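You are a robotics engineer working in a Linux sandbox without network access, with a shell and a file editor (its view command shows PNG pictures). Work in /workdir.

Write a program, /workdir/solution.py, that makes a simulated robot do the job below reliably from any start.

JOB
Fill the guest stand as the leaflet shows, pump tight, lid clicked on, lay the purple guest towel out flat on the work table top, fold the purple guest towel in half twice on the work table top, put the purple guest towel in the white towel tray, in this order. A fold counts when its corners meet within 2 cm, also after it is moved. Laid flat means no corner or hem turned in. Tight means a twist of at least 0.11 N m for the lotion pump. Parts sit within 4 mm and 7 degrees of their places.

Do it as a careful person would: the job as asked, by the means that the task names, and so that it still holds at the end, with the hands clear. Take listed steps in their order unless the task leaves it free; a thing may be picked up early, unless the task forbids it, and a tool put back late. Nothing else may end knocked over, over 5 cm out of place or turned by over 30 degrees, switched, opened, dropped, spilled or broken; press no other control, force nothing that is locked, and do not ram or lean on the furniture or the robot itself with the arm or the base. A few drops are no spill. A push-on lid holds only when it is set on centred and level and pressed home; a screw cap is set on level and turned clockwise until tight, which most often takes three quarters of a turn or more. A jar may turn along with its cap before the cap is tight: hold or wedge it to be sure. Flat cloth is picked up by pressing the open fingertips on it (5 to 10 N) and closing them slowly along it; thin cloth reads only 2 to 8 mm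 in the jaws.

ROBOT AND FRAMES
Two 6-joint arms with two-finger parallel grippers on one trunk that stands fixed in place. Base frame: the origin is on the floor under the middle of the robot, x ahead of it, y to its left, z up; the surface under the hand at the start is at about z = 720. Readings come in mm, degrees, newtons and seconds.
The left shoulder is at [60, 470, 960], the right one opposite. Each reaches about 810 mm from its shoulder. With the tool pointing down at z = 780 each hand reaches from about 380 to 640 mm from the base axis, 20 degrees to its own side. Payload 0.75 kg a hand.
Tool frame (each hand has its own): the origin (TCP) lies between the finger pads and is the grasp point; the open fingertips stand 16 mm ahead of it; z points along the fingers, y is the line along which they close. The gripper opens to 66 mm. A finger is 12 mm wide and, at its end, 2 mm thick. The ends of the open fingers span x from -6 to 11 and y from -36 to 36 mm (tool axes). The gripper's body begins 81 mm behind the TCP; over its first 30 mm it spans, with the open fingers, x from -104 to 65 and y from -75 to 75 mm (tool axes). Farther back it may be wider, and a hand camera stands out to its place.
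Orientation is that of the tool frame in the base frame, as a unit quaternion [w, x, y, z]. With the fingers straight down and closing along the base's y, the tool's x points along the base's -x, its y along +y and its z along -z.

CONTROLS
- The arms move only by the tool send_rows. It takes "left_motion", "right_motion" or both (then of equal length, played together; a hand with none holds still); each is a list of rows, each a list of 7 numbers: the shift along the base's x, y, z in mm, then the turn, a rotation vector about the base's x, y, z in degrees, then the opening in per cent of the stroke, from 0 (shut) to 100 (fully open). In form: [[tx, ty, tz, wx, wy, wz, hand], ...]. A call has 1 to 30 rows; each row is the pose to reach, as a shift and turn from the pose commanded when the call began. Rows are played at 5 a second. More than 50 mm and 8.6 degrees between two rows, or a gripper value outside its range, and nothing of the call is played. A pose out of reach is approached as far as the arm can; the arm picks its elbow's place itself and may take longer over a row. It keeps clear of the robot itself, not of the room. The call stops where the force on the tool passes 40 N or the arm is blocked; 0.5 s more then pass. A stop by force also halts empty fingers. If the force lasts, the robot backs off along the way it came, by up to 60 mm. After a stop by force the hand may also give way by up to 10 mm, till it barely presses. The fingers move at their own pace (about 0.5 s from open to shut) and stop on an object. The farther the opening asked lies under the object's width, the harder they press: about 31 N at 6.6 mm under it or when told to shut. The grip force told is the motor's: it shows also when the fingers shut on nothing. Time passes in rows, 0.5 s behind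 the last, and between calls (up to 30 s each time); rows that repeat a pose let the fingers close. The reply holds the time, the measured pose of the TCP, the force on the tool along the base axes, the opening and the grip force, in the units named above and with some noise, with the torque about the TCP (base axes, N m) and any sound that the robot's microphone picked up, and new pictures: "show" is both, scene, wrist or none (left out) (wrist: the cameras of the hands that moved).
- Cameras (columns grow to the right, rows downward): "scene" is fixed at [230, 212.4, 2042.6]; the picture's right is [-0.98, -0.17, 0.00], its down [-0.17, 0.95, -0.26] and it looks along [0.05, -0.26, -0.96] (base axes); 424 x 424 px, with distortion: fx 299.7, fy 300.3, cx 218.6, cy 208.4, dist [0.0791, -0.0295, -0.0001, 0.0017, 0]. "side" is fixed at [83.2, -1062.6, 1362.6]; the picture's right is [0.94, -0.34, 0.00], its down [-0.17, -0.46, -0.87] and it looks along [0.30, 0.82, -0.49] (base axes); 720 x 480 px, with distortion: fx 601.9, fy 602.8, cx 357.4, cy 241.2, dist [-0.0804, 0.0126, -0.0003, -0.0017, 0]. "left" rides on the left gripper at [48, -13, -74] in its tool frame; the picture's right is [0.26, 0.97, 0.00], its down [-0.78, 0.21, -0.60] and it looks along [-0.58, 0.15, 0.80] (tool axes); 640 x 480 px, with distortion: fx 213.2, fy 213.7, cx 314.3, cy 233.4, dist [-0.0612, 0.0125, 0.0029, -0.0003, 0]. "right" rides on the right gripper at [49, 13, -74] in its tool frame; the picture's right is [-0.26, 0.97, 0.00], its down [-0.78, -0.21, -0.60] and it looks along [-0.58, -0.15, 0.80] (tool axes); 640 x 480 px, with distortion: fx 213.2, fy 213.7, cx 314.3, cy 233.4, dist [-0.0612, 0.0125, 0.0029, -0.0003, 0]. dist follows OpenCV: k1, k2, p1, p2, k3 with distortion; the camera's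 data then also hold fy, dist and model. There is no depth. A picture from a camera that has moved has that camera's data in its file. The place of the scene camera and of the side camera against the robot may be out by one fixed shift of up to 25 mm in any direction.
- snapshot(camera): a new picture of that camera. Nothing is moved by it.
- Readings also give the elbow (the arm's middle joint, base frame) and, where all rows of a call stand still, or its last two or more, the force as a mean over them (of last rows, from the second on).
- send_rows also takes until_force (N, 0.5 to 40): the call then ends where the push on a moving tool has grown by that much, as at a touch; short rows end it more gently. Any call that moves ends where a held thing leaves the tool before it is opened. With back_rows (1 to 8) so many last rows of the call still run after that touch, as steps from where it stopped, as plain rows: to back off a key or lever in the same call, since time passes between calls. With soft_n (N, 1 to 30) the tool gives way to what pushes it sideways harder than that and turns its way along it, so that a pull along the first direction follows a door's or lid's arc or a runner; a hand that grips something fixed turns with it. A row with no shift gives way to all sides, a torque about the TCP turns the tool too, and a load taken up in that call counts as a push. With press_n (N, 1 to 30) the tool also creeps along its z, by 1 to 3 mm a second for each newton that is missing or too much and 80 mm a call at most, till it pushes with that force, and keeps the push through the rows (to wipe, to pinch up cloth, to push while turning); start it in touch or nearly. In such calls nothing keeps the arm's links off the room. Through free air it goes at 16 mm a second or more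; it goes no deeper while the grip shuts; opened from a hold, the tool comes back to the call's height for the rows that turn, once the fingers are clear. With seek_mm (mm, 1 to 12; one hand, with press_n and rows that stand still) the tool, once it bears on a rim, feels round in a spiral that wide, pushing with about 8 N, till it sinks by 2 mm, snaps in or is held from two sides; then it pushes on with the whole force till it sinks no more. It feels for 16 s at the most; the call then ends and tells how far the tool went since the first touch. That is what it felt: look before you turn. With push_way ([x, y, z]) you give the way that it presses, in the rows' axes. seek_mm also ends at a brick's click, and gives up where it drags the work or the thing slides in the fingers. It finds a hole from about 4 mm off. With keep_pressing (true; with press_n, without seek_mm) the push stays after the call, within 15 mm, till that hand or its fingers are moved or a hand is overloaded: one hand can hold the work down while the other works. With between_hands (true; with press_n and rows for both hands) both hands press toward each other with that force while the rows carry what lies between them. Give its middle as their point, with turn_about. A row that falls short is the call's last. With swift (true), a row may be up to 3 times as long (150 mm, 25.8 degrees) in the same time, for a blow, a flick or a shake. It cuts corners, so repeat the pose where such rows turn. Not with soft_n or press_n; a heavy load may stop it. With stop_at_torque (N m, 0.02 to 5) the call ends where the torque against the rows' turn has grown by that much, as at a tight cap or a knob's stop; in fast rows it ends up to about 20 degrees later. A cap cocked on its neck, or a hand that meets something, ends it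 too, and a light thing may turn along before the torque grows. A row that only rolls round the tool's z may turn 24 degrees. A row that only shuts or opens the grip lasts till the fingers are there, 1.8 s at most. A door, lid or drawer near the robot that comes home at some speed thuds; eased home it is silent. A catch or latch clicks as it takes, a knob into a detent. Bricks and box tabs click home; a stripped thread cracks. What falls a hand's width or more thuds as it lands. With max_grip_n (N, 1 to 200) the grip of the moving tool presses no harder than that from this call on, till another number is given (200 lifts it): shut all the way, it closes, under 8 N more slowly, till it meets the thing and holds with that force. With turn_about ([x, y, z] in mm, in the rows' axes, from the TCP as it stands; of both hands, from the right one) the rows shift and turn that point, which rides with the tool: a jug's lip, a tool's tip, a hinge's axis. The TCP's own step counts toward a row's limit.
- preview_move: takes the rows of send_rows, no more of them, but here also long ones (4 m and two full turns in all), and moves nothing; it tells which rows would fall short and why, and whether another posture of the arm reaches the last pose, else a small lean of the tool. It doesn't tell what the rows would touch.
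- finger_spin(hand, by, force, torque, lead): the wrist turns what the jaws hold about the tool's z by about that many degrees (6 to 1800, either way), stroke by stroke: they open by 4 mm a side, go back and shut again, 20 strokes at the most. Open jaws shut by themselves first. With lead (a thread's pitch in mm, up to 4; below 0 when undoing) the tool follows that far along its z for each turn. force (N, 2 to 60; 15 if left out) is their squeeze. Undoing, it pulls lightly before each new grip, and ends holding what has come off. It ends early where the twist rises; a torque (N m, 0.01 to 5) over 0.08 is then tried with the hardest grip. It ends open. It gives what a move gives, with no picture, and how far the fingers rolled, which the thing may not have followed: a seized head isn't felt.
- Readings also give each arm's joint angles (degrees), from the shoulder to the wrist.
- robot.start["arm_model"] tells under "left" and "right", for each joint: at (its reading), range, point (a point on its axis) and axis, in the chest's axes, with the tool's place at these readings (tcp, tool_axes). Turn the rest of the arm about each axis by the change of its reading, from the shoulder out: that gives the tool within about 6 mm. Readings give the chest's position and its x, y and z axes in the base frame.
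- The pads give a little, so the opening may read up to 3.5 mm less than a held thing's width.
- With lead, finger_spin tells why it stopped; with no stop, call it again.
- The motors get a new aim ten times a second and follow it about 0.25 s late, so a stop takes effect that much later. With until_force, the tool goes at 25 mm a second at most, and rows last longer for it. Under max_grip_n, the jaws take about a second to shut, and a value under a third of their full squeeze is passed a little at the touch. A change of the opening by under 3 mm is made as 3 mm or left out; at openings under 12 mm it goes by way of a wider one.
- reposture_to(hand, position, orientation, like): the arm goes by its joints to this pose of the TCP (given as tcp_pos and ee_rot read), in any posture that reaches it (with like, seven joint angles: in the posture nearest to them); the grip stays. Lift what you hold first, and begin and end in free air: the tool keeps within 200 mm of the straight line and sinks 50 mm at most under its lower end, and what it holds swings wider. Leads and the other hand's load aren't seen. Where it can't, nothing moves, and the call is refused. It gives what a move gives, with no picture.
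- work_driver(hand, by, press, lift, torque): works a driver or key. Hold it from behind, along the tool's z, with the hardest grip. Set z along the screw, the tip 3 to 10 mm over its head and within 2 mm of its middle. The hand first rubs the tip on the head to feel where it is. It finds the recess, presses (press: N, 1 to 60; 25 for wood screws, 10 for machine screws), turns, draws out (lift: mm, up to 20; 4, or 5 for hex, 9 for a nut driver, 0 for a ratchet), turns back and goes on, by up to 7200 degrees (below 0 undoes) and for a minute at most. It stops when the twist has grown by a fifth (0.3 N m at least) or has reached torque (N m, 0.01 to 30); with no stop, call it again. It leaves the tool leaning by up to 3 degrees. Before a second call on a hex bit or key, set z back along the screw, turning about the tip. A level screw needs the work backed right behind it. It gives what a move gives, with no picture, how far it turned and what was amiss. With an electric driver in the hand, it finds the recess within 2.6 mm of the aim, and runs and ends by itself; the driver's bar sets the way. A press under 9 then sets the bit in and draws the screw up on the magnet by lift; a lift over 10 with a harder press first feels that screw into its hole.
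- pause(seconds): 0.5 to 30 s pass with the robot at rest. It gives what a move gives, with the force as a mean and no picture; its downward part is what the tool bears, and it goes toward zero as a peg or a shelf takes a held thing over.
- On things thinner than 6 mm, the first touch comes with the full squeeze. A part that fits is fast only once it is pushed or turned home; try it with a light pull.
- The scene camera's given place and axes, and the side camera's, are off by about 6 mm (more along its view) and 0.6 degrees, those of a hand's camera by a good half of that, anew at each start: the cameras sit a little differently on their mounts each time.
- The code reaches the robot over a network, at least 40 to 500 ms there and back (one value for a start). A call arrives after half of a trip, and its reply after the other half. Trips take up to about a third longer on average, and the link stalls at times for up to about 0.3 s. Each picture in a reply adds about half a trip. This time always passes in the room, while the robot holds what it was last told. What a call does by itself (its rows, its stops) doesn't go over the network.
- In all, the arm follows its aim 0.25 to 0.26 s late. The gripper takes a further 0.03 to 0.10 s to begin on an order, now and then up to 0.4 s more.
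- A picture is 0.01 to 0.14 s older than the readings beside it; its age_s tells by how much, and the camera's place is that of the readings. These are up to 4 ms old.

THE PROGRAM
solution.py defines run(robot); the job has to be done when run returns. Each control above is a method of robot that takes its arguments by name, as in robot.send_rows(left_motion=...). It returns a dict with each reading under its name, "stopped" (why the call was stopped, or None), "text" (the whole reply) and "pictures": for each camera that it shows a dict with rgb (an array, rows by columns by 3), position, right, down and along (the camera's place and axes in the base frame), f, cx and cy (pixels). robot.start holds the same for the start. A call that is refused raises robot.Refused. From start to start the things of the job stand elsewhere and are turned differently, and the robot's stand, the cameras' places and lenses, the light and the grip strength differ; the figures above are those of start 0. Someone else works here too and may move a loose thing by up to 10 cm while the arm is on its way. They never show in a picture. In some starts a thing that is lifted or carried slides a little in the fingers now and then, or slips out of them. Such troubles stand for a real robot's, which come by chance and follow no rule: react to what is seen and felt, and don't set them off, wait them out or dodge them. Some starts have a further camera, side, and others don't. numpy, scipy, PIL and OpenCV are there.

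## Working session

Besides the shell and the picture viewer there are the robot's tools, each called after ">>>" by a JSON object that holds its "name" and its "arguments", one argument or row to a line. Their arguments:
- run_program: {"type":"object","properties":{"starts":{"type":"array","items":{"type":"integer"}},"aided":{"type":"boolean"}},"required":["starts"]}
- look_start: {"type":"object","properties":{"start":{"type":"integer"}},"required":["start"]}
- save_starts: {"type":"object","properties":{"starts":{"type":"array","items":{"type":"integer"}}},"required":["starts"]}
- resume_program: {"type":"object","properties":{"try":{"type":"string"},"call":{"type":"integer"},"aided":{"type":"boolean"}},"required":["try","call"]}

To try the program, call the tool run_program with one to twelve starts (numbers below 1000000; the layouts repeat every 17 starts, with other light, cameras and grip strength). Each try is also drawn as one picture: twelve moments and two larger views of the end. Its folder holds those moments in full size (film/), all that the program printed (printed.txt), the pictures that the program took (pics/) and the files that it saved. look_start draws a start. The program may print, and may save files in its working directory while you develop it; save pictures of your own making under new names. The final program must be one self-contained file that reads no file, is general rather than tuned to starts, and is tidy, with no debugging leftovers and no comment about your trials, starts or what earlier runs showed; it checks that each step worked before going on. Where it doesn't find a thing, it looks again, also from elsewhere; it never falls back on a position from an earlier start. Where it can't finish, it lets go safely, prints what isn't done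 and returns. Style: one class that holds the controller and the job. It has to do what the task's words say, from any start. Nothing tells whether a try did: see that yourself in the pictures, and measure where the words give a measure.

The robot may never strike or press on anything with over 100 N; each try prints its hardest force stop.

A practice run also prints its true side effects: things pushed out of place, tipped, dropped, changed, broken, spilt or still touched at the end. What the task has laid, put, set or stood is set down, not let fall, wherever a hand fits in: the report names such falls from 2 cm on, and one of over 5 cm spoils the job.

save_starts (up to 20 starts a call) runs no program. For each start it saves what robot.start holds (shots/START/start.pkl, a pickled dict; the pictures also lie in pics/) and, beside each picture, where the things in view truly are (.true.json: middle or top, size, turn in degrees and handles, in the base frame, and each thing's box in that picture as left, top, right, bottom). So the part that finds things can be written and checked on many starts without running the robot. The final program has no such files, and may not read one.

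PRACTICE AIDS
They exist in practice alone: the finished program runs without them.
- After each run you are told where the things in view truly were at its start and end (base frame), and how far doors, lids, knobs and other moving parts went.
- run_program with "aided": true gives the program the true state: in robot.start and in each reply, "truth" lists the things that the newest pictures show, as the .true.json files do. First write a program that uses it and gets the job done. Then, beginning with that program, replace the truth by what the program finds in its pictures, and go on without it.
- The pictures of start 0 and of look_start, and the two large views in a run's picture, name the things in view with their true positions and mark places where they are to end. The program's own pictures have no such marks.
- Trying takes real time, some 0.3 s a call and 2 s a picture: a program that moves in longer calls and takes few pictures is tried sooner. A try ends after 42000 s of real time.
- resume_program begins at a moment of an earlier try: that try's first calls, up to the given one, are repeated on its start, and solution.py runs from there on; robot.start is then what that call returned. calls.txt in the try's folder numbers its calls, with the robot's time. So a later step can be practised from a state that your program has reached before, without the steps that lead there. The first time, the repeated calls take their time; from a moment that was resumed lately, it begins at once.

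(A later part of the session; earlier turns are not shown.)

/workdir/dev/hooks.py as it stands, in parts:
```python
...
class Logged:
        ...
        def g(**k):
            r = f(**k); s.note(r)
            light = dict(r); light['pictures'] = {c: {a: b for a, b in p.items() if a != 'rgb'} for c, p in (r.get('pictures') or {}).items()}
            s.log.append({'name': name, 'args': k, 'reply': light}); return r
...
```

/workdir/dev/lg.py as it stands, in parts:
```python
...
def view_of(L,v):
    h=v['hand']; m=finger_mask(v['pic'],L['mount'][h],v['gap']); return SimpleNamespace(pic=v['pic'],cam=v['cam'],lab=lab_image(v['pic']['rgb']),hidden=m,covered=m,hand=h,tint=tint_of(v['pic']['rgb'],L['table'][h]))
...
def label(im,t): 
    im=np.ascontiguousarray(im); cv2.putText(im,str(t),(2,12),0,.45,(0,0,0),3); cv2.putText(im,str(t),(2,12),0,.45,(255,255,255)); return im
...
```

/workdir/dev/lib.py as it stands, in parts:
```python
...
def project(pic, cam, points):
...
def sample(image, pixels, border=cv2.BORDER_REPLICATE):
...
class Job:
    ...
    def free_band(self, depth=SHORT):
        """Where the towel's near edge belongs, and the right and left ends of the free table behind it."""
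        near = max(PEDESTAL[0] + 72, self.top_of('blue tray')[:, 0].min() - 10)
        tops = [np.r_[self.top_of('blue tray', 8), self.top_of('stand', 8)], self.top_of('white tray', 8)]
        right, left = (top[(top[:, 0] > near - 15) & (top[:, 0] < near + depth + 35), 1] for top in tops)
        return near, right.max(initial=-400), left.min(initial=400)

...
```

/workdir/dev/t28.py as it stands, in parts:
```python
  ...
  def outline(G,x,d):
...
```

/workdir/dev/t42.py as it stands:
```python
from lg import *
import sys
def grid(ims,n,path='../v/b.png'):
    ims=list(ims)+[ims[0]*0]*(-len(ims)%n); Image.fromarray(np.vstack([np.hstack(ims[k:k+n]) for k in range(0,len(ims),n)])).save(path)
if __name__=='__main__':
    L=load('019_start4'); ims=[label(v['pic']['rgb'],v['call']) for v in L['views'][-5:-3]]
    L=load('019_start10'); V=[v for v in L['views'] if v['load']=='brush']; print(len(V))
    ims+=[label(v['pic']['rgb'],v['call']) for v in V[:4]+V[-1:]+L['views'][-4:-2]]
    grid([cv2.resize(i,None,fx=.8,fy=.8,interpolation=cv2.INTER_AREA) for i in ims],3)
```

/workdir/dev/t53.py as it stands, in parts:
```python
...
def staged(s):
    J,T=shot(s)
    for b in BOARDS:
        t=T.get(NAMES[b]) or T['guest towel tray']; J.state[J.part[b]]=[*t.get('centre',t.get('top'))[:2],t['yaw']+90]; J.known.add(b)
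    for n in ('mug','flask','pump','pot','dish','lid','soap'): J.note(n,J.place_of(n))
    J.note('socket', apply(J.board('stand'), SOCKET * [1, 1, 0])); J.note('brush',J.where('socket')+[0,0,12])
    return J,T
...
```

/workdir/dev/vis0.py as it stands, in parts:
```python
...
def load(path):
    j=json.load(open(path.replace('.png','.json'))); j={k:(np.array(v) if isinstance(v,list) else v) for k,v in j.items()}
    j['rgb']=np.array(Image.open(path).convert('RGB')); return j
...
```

View /workdir/v/a.png

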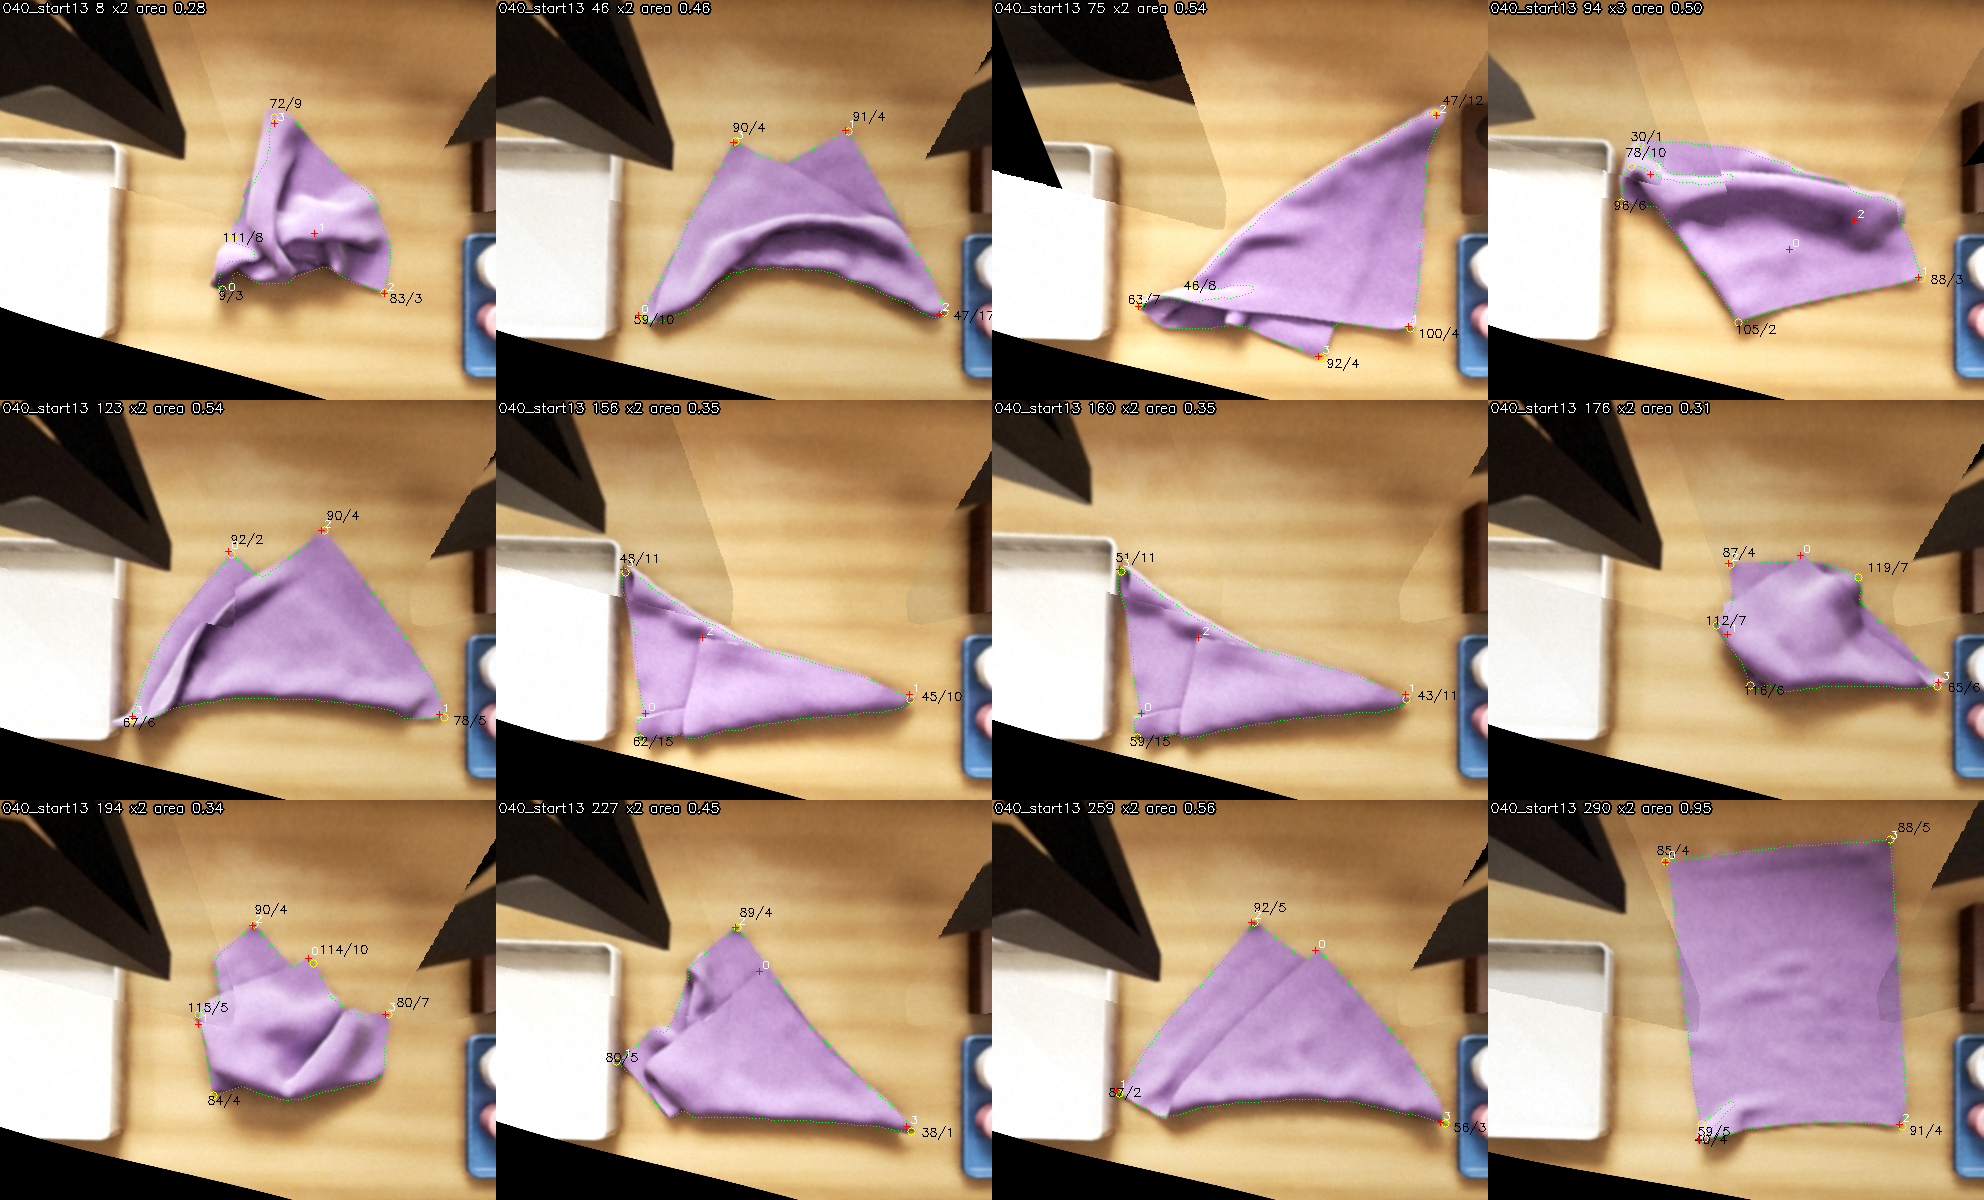

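```bash
cd /workdir/dev
cat t53.py; grep -n "def tint_of" -A12 core.py; grep -n "def table_colour" -A14 core.py; grep -n "def tool_axes" -A8 *.py | grep -v lib.py | head -12
cat > t54.py <<'E'
from t53 import *
import json
for s in range(17):
    J=staged(s); T={t['name']:t for f in __import__('glob').glob(f'../shots/{s}/**/*.true.json',recursive=True) for t in (lambda d:d if isinstance(d,list) else d['things'])(json.load(open(f)))}
    c=np.array(T['purple guest towel']['own_corners'])[:,:2]; d=lambda p,y:round(np.linalg.norm(p-[60,y]))
    print(s,'band',np.round(J.free_band()),'c2',c[2],'c3',c[3],'L',d(c[3],470),'R',d(c[3],-470),'tray',J.state[J.part['white tray']].round(), 'stand',J.state[J.part['stand']].round())
E
python t54.py
```

```text
from lg import *
import lib; lib.say=print
np.set_printoptions(suppress=True,precision=0)
def staged(s):
    J,T=shot(s)
    for b in BOARDS:
        t=T.get(NAMES[b]) or T['guest towel tray']; J.state[J.part[b]]=[*t.get('centre',t.get('top'))[:2],t['yaw']+90]; J.known.add(b)
    for n in ('mug','flask','pump','pot','dish','lid','soap'): J.note(n,J.place_of(n))
    J.note('socket', apply(J.board('stand'), SOCKET * [1, 1, 0])); J.note('brush',J.where('socket')+[0,0,12])
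    return J,T
def ln(g): return None if g is None else (round(heading_of(g)),round(np.degrees(np.arccos(-g[2,2]))))
if __name__=='__main__':
  for s in range(9,17):
    J,T=staged(s); near,gap=J.free_band(); out=[]
    for h in HANDS:
        c=SimpleNamespace(point=near+[SHORT,SIDE[h]*LONG/2],edges=np.array([[-1.,0],[0,-SIDE[h]]]),inward=unit([-1,-SIDE[h]]),angle=90,flaw=2)
        out.append(ln(J.cloth_grasp(h,c.point+[-12,-11*SIDE[h]],-90*SIDE[h],5)))
    w=J.top_of('white tray',5); lim=w[np.abs(w[:,0]-near[0]-70)<85,1].min(initial=400); tt=T['work table top']
    print(s,near,round(gap),out,'tray',J.state[J.part['white tray']],'lim',round(lim),'blue x',round(J.top_of('blue tray')[:,0].min()),{k:tt[k] for k in tt if k in('top','size','yaw','centre')})
arms.py:61:def tool_axes(heading=0.0, lean=0.0, sideways=0.0):
arms.py-62-    """Fingers down with the camera looking toward heading, then leant that way and to the left of it."""
arms.py-63-    return turn([0, 0, heading]) @ turn([0, -lean, 0]) @ turn([sideways, 0, 0]) @ np.diag([-1.0, 1, -1])
arms.py-64-
arms.py-65-
arms.py-66-def heading_of(pose):
arms.py-67-    return np.degrees(np.arctan2(-pose[0, 1], pose[1, 1]))
arms.py-68-
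arms.py-69-
--Traceback (most recent call last):
  File "/workdir/dev/t54.py", line 6, in <module>
    print(s,'band',np.round(J.free_band()),'c2',c[2],'c3',c[3],'L',d(c[3],470),'R',d(c[3],-470),'tray',J.state[J.part['white tray']].round(), 'stand',J.state[J.part['stand']].round())
                            ^^^^^^^^^^^
AttributeError: 'tuple' object has no attribute 'free_band'
```

```bash
cd /workdir/dev && grep -h "def tint_of" -A10 things.py shapes.py core.py; grep -h "def table_colour" -A14 things.py shapes.py core.py; grep -h "def board_guesses" -A28 things.py shapes.py
cat > t54.py <<'E'
from t53 import *
for s in range(17):
    J,T=staged(s)
    c=np.array(T['purple guest towel']['own_corners'])[:,:2]; d=lambda p,y:round(np.linalg.norm(p-[60,y]))
    print(s,'band',np.round(J.free_band()),'c2',c[2],'c3',c[3],'L',d(c[3],470),'R',d(c[3],-470),'tray',J.state[J.part['white tray']].round(), 'stand',J.state[J.part['stand']].round())
E
python t54.py
```

```text
def tint_of(rgb, table):
    """Per pixel: redness, blueness and lightness as logarithms, each against the table's colour."""
    logs = np.log((cv2.GaussianBlur(rgb.astype(np.float32), (0, 0), 0.8) + 8) / (np.float32(table) + 8))
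    return np.dstack([logs[..., 0] - logs[..., 1], logs[..., 2] - logs[..., 1], logs.mean(2)])


def table_colour(pic, cam, hidden):
    """The colour of the bare table in a picture, or None if little of it shows."""
    x, y = np.meshgrid(np.arange(260, 780, 8.0), np.arange(-560, 420, 8.0))
    pixels = project(pic, cam, np.stack([x, y, TABLE + 0 * x], -1)).reshape(-1, 2)
    colours = sample(pic['rgb'], pixels)[sample(1 - hidden, pixels, cv2.BORDER_CONSTANT) > 0].astype(float)
def table_colour(pic, cam, hidden):
    """The colour of the bare table in a picture, or None if little of it shows."""
    x, y = np.meshgrid(np.arange(260, 780, 8.0), np.arange(-560, 420, 8.0))
    pixels = project(pic, cam, np.stack([x, y, TABLE + 0 * x], -1)).reshape(-1, 2)
    colours = sample(pic['rgb'], pixels)[sample(1 - hidden, pixels, cv2.BORDER_CONSTANT) > 0].astype(float)
    red, green, blue = colours.T
    colours = colours[(red > 1.05 * green) & (green > 1.12 * blue) & (green > 70) & (red < 1.5 * green)]
    return np.median(colours, axis=0) if len(colours) > 40 else None


# ---------------------------------------------------------------- the stand and the trays

STAND_TOP, WELL_DEPTH, TRAY_FLOOR = 24.0, 14.0, 5.0
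WELLS = {'dish': (-33.7, 42.0, 22.3), 'flask': (30.5, 70.1, 21.6), 'mug': (28.5, -3.0, 26.0), 'pot': (-32.0, -52.0, 23.6)}
PLACES = {'mug': ('mug', 0), 'flask': ('flask', 0), 'pump': ('flask', 33), 'pot': ('pot', 0), 'dish': ('dish', 0),
def board_guesses(name, view, count=3):
    """The likeliest places of a board in a view, from its colour."""
    a, b, z = BOARDS[name]
    cell = 5.0
    x, y = np.meshgrid(np.arange(100, 850, cell), np.arange(-700, 600, cell), indexing='ij')
    pixels = project(view.pic, view.cam, np.stack([x, y, TABLE + z + 0 * x], -1))
    votes = np.where(board_likeness(name, view.tint), 1, -0.6).astype(np.float32) * (1 - view.hidden)
    votes = sample(votes, pixels, cv2.BORDER_CONSTANT)
    u, v = np.meshgrid(*[np.arange(-40, 41) * cell] * 2, indexing='ij')
    found = []
    for yaw in range(-45, 45, 6) if name == 'white tray' else range(-24, 25, 6):
        c, s = np.cos(np.radians(yaw)), np.sin(np.radians(yaw))
        out = np.maximum(np.abs(c * u + s * v) - a, np.abs(c * v - s * u) - b)
        kernel = np.where(out < 0, 1.0, np.where(out < 25, -1.0, 0)).astype(np.float32)
        score = cv2.filter2D(votes, -1, kernel, borderType=cv2.BORDER_CONSTANT)
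        best = np.unravel_index(score.argmax(), score.shape)
        found.append((score[best], x[best], y[best], yaw))
    return [np.array(f[1:], float) for f in sorted(found, reverse=True)[:count]]
0 band [ 252. -279.  156.] c2 [ 344. -180.] c3 [556. -42.] L 713 R 655 tray [456. 278.   5.] stand [ 510. -390.    0.]
1 band [ 252. -278.  165.] c2 [ 344. -180.] c3 [556. -42.] L 713 R 655 tray [403. 280.   1.] stand [ 510. -390.    0.]
2 band [ 252. -335.   87.] c2 [ 344. -230.] c3 [556. -92.] L 750 R 624 tray [414. 245.  32.] stand [ 510. -440.    0.]
3 band [ 252. -235.  205.] c2 [ 344. -130.] c3 [556.   8.] L 678 R 689 tray [449. 334.  -9.] stand [ 510. -340.    0.]
4 band [ 252. -285.  138.] c2 [ 294. -180.] c3 [506. -42.] L 679 R 618 tray [352. 260.   5.] stand [ 460. -390.    0.]
5 band [ 252. -278.  127.] c2 [ 294. -180.] c3 [506. -42.] L 679 R 618 tray [403. 285. -33.] stand [ 460. -390.    0.]
6 band [ 272. -278.  163.] c2 [ 394. -180.] c3 [606. -42.] L 749 R 694 tray [455. 297. -12.] stand [ 560. -390.    0.]
7 band [ 268. -285.  152.] c2 [ 394. -180.] c3 [606. -42.] L 749 R 694 tray [488. 303. -24.] stand [ 560. -390.    0.]
8 band [ 252. -278.  141.] c2 [ 344. -180.] c3 [556. -42.] L 713 R 655 tray [421. 283.  17.] stand [ 510. -390.    0.]
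9 band [ 252. -285.  158.] c2 [ 344. -180.] c3 [556. -42.] L 713 R 655 tray [431. 292.  12.] stand [ 510. -390.    0.]
10 band [ 280. -278.  110.] c2 [ 394. -180.] c3 [606. -42.] L 749 R 694 tray [466. 252.  17.] stand [ 589. -392.    3.]
11 band [ 252. -278.  177.] c2 [ 294. -180.] c3 [506. -42.] L 679 R 618 tray [408. 295.  -3.] stand [ 460. -390.    0.]
12 band [ 252. -278.  157.] c2 [ 344. -180.] c3 [556. -41.] L 712 R 656 tray [400. 290. -11.] stand [ 531. -392.   -3.]
13 band [ 252. -378.   42.] c2 [ 294. -280.] c3 [ 506. -142.] L 757 R 554 tray [363. 159.  -2.] stand [ 460. -490.    0.]
14 band [ 252. -285.  157.] c2 [ 344. -180.] c3 [556. -42.] L 713 R 655 tray [429. 293. -13.] stand [ 510. -390.    0.]
15 band [ 252. -284.  130.] c2 [ 294. -180.] c3 [506. -42.] L 679 R 618 tray [389. 272.  17.] stand [ 460. -390.    0.]
16 band [ 280. -228.  219.] c2 [ 394. -130.] c3 [606.   8.] L 715 R 726 tray [482. 339.   4.] stand [ 560. -340.    0.]
```

```bash
cd /workdir/dev && cat > t55.py <<'E'
from t49 import *
ims=[]
for run,k in (('040_start13',8),('040_start13',94),('040_start0',7)):
    L=load(run); V=[v for v in L['views'] if v['call']<=k and v['hand']=='right']; v=view_of(L,V[-1]); box=(200,660,-400,260); s=.9
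    x,y=np.meshgrid(np.arange(box[1],box[0],-1/s),np.arange(box[3],box[2],-1/s),indexing='ij')
    px=project(v.pic,v.cam,np.stack([x,y,723+0*x],-1)); t=sample(v.tint,px); ims.append(sample(v.pic['rgb'],px))
    for c,lo,hi in ((0,-.5,.3),(1,-.2,1.2)):
        a=np.clip((t[...,c]-lo)/(hi-lo)*255,0,255).astype(np.uint8); a[-12:]=np.linspace(0,255,a.shape[1])
        ims.append(label(np.ascontiguousarray(cv2.applyColorMap(a,cv2.COLORMAP_TURBO)[...,::-1]),'%g..%g'%(lo,hi)))
grid(ims,3,'../v/a.png')
E
python t55.py
```

```text
(no output)
```

View /workdir/v/a.png

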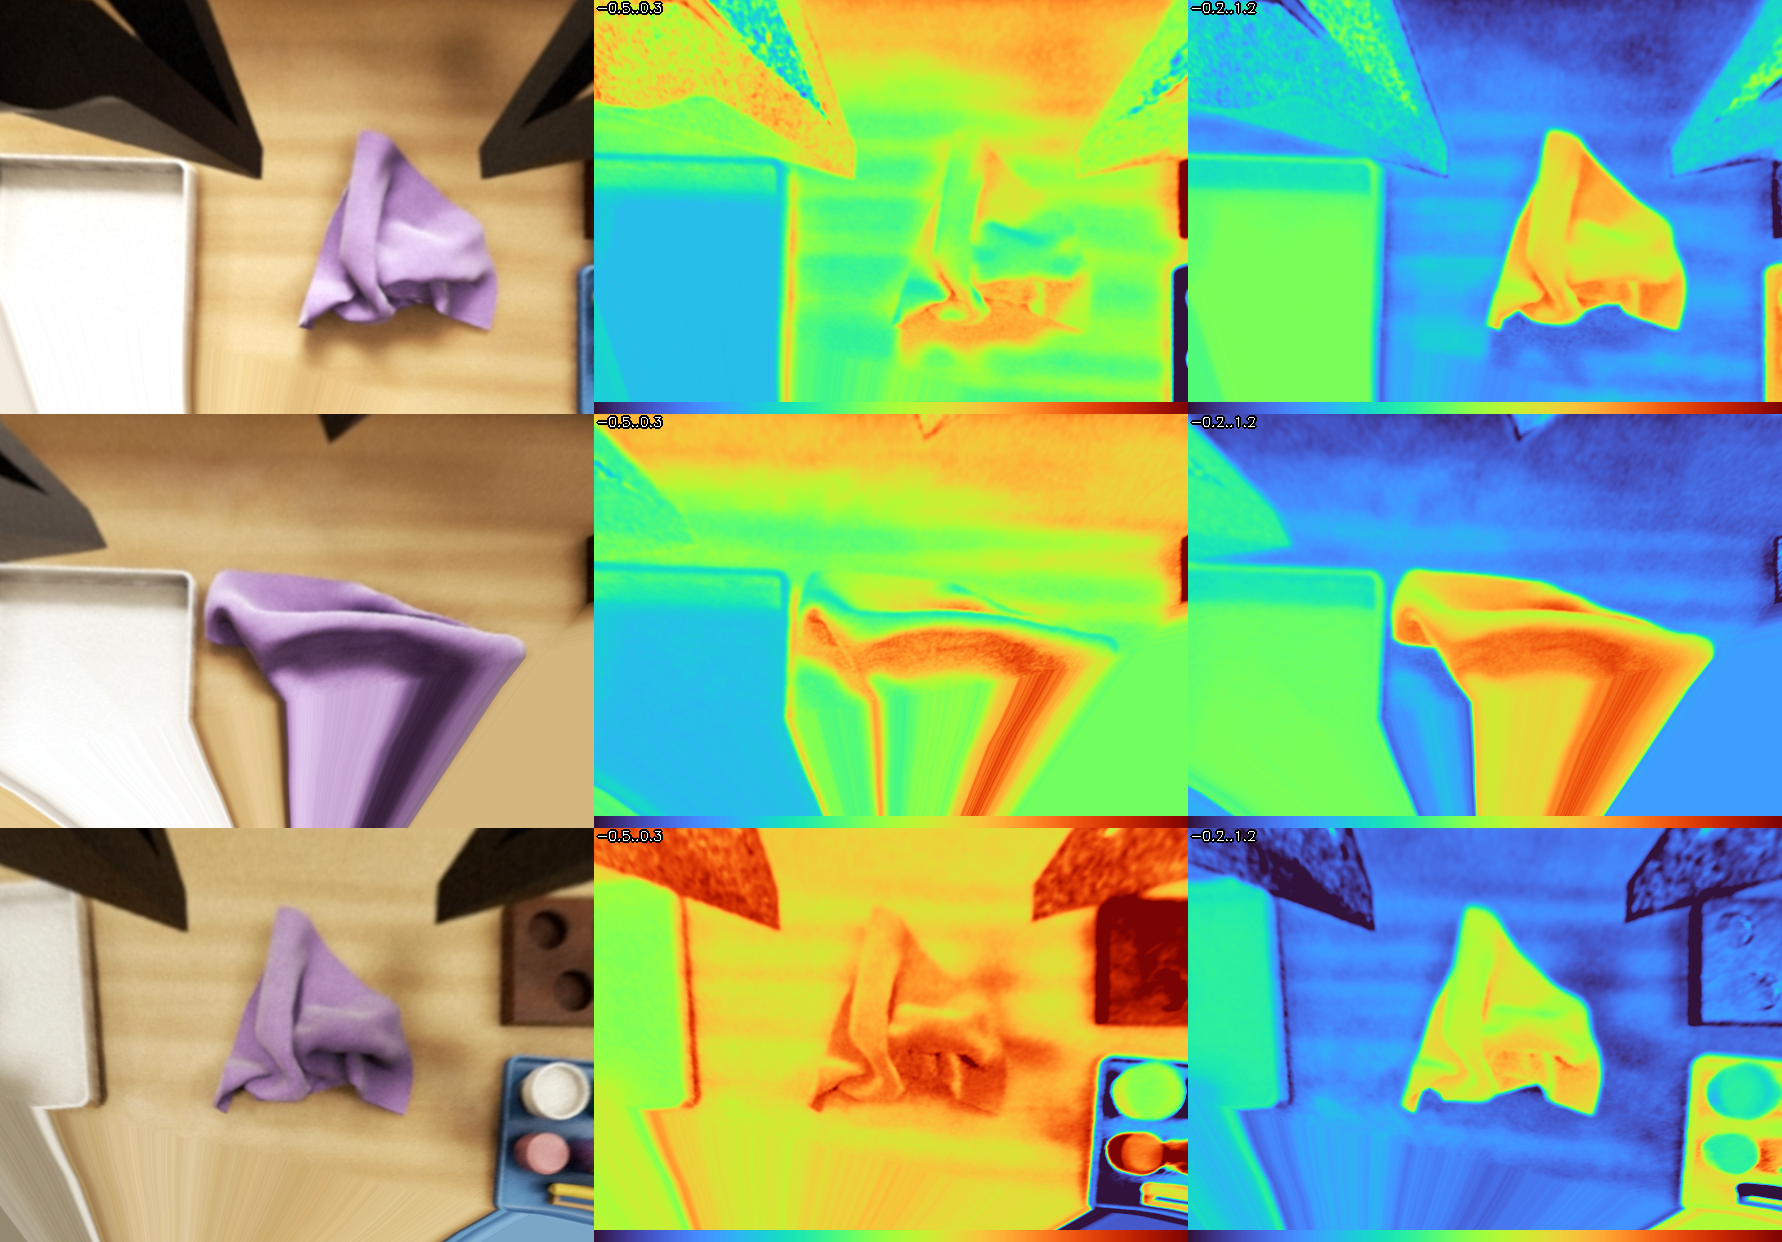

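```bash
cd /workdir/dev && grep -E '  span|taut' ../runs/040_start13/log.txt | awk '{ if ($1=="span") printf "%s:%s(%s/%s) ", $2,$3,$5,$8; else print "" }' | tr -d ','; python - <<'E'
from lg import *
L=load('040_start0')
for c in L['log'][92:94]:
    print(c['name'], len(c['args']['left_motion']), np.round(c['args']['left_motion'][:2],1).tolist(), np.round(c['args']['left_motion'][-1])); print('\n'.join(l[:300] for l in c['reply']['text'].split('\n') if not l.startswith(('truth','right_','chest'))))
E
grep -n "def room_in_joints" -A8 job_stand.py; grep -n "def bearing" -A4 job_stand.py;  grep -n "def heading(" -A4 job_stand.py; cat arms.py | sed -n 1,58p
```

```text
215:12.2(-2.4/4.2) 230:17.0(-4.4/0.2) 245:15.3(2.1/-1.8) 260:13.8(-3.7/1.3) 275:13.3(-1.8/0.9) 290:18.7(4.5/-2.4) 305:13.5(-14.8/-0.3) 320:14.5(-3.4/1.0) 335:15.0(3.7/-0.3) 350:15.8(6.3/-1.1) 365:15.3(10.7/-0.9) 380:13.2(1.9/-0.5) 
280:16.5(8.7/-0.1) 295:13.8(0.7/1.9) 310:14.0(-10.7/1.5) 325:14.2(6.3/1.4) 340:8.7(-0.2/0.0) 
327:16.6(6.6/0.1) 342:11.3(-1.5/0.5) 357:12.6(-3.7/1.8) 372:18.1(-5.5/0.5) 387:12.0(7.9/-0.4) 
259:15.1(5.5/-1.3) 274:12.2(-7.9/0.2) 289:13.5(9.2/0.3) 304:7.0(1.2/3.5) 
215:15.9(-15.1/-0.6) 230:14.4(0.4/-1.1) 245:16.5(7.9/1.9) 260:11.9(-8.1/1.5) 275:12.3(5.4/0.0) 290:15.1(0.1/-0.1) 305:7.9(-15.6/1.9) 
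297:16.5(8.6/-1.4) 312:15.4(0.2/-0.3) 327:14.5(-8.2/-1.0) 342:14.8(0.0/-0.1) 357:14.2(2.0/-1.1) 372:15.0(-12.0/1.0) 387:14.1(-13.3/0.0) 
215:14.5(11.7/-1.0) 230:8.9(-6.5/3.9) 245:5.3(-4.3/7.2) 
358:13.5(8.6/1.7) 373:16.2(8.0/-2.5) 388:11.2(9.2/-1.1) 
send_rows 24 [[6.7, -4.9, 21.6, -1.4, -1.0, 0.3, 0.0], [6.8, -1.1, 31.4, -0.5, -0.6, 0.5, 0.0]] [  11. -107.   70.    2.    1.    1.    0.]
time: 263.2
left_tcp_pos: [343.4, 49.5, 857.7]
left_ee_rot: [0.007, -0.037, 0.999, 0.009]
left_force: [-6.0, 9.2, -1.4]
left_wrist_torque: [-0.21, -0.07, -0.02]
left_opening: 7.8
left_finger_force: 18.4
left_joint angles: [56.6, 37.0, 0.0, 73.8, -1.4, 69.7, 61.3]
left_elbow: [186.0, 279.9, 1164.1]
left hand out of reach, approached as far as the arm can: row 17 (row 17: the arm would meet the other arm; short by 14.0 mm and 0.0 degrees)
left joints allow a turn about the tool's z of: [230.0, -110.0]
send_rows 9 [[-1.2, -6.8, -9.5, 0.7, 0.4, -0.2, 0.0], [-0.6, -15.9, -12.8, 0.7, 0.4, -0.3, 0.0]] [  5. -83. -27.  -0.  -0.  -0.   0.]
time: 264.0
left_tcp_pos: [343.2, 48.6, 857.5]
left_ee_rot: [0.007, -0.037, 0.999, 0.009]
left_force: [-4.3, 7.6, -0.2]
left_wrist_torque: [-0.03, 0.04, 0.01]
left_opening: 7.8
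left_finger_force: 19.1
left_joint angles: [56.6, 37.1, 0.0, 73.5, -1.4, 69.8, 61.3]
left_elbow: [185.9, 279.1, 1162.8]
left hand out of reach, approached as far as the arm can: row 1 (row 1: the arm would meet the other arm; short by 10.0 mm and 1.0 degrees)
left joints allow a turn about the tool's z of: [230.0, -110.0]
105:    def room_in_joints(self, hand, goal):
106-        """How far, in degrees, the joints stay from their limits with the tool at goal; negative if out of reach."""
107-        bearing, heading = self.bearing(hand, goal[:3, 3] - 200 * goal[:3, 2]), heading_of(goal)
108-        side = 1 if hand == 'right' else -1
109-        return self.joints_for(hand, goal, np.array([side * bearing, 25, 80, 0, 70, side * wrap(bearing - heading)]))[1]
110-
111-    def obstacles(self, skip=()):
112-        points = [[(PEDESTAL[0] - back, y, z) for y in range(-650, 650, 20)
113-                   for back, z in ((0, PEDESTAL[1]), (0, PEDESTAL[1] - 25), (25, PEDESTAL[1]), (50, PEDESTAL[1]))]]
395:    def bearing(self, hand, point):
396-        """The direction of a point from the hand's shoulder."""
397-        out = point[:2] - self.arm[hand]['points'][0][:2]
398-        return np.degrees(np.arctan2(out[1], out[0]))
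399-
392:    def heading(self, hand='right'):
393-        return heading_of(self.pose(hand))
394-
395-    def bearing(self, hand, point):
396-        """The direction of a point from the hand's shoulder."""


# ---------------------------------------------------------------- the arms

HANDS = ('left', 'right')
SIDE, OTHER = {'left': 1, 'right': -1}, {'left': 'right', 'right': 'left'}
TABLE = 720.0
STROKE = 66.0
TIP = np.array([3.7, 0.0, 14.7])                          # middle of the fingertips in the tool frame
PAD = np.array([2.0, 0.0, 14.7])                          # where a round thing's axis passes between them
PEDESTAL = (180.0, 833.0)                                 # front and top of the robot's own stand
JOINTS = [0, 1, 3, 4, 5, 6]

# A moving joint trails its command by: an offset, sag per load, friction, and friction per load (degrees).
TRAIL = np.array([[0, 0, 0.2, 0], [0, 1.35, 0.3, 0.5], [0, 0.7, 0.43, 0], [0, 0, 0.1, 0], [0, 0, 0.2, 0], [0, 0, 0.18, 0]])
TRAIL_SPREAD = np.array([[0.3, 0, 0.07, 0], [0.7, 0.3, 0.15, 0.2], [0.5, 0.4, 0.1, 0.1], [0.3, 0, 0.05, 0],
                         [0.4, 0, 0.07, 0], [0.3, 0, 0.07, 0]])


def arm_of(start, hand):
    model = start['arm_model'][hand]
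    chest = frame(start['chest position'], np.array(start['chest axes']).T)
    tool = frame(model['tcp'], Rotation.from_matrix(np.array(model['tool_axes']).T).as_matrix())
    return {'axes': unit(np.array(model['axis'])[JOINTS]) @ chest[:3, :3].T,
            'points': apply(chest, np.array(model['point'])[JOINTS]), 'tool': chest @ tool,
            'at': np.array(model['at'])[JOINTS], 'range': np.array(model['range'])[JOINTS]}


def arm_pose(arm, q):
    """The tool's pose at the joint angles q, and its change per degree of each joint."""
    pose, axes, points = np.eye(4), [], []
    for axis, point, angle in zip(arm['axes'], arm['points'], q - arm['at']):
        axes.append(pose[:3, :3] @ axis)
        points.append(apply(pose, point))
        spin = turn(axis * angle)
        pose = pose @ frame(point - spin @ point, spin)
    pose = pose @ arm['tool']
    return pose, np.r_[np.radians(np.cross(axes, pose[:3, 3] - np.array(points))).T, np.transpose(axes)]


def trail_terms(arm, q, way):
    """Per joint, what the numbers of TRAIL are multiplied with at q, when it moves this way (-1 to 1)."""
    pose, slopes = arm_pose(arm, q)
    load = (slopes[2] + np.radians(np.cross(slopes[3:].T, -100 * pose[:3, 2]))[:, 2]) / np.radians(400)
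    return np.c_[np.ones(6), load, way, way * np.abs(load)]


def arm_joints(arm, goal, q, rounds=12):
    """Joint angles near q that bring the tool to goal, and the room they leave to their limits."""
    scale = np.array([1, 1, 1, 4, 4, 4.0])
    for _ in range(rounds):
        pose, slopes = arm_pose(arm, q)
        error, slopes = offset(goal, pose) * scale, slopes * scale[:, None]
        if np.abs(error).max() < 0.02:
            return q, np.min([q - arm['range'][:, 0], arm['range'][:, 1] - q])
        step = np.linalg.solve(slopes.T @ slopes + 0.01 * np.eye(6), slopes.T @ error)
        q = q + step * min(1.0, 30 / np.abs(step).max())
    return q, -np.abs(error).max()
```

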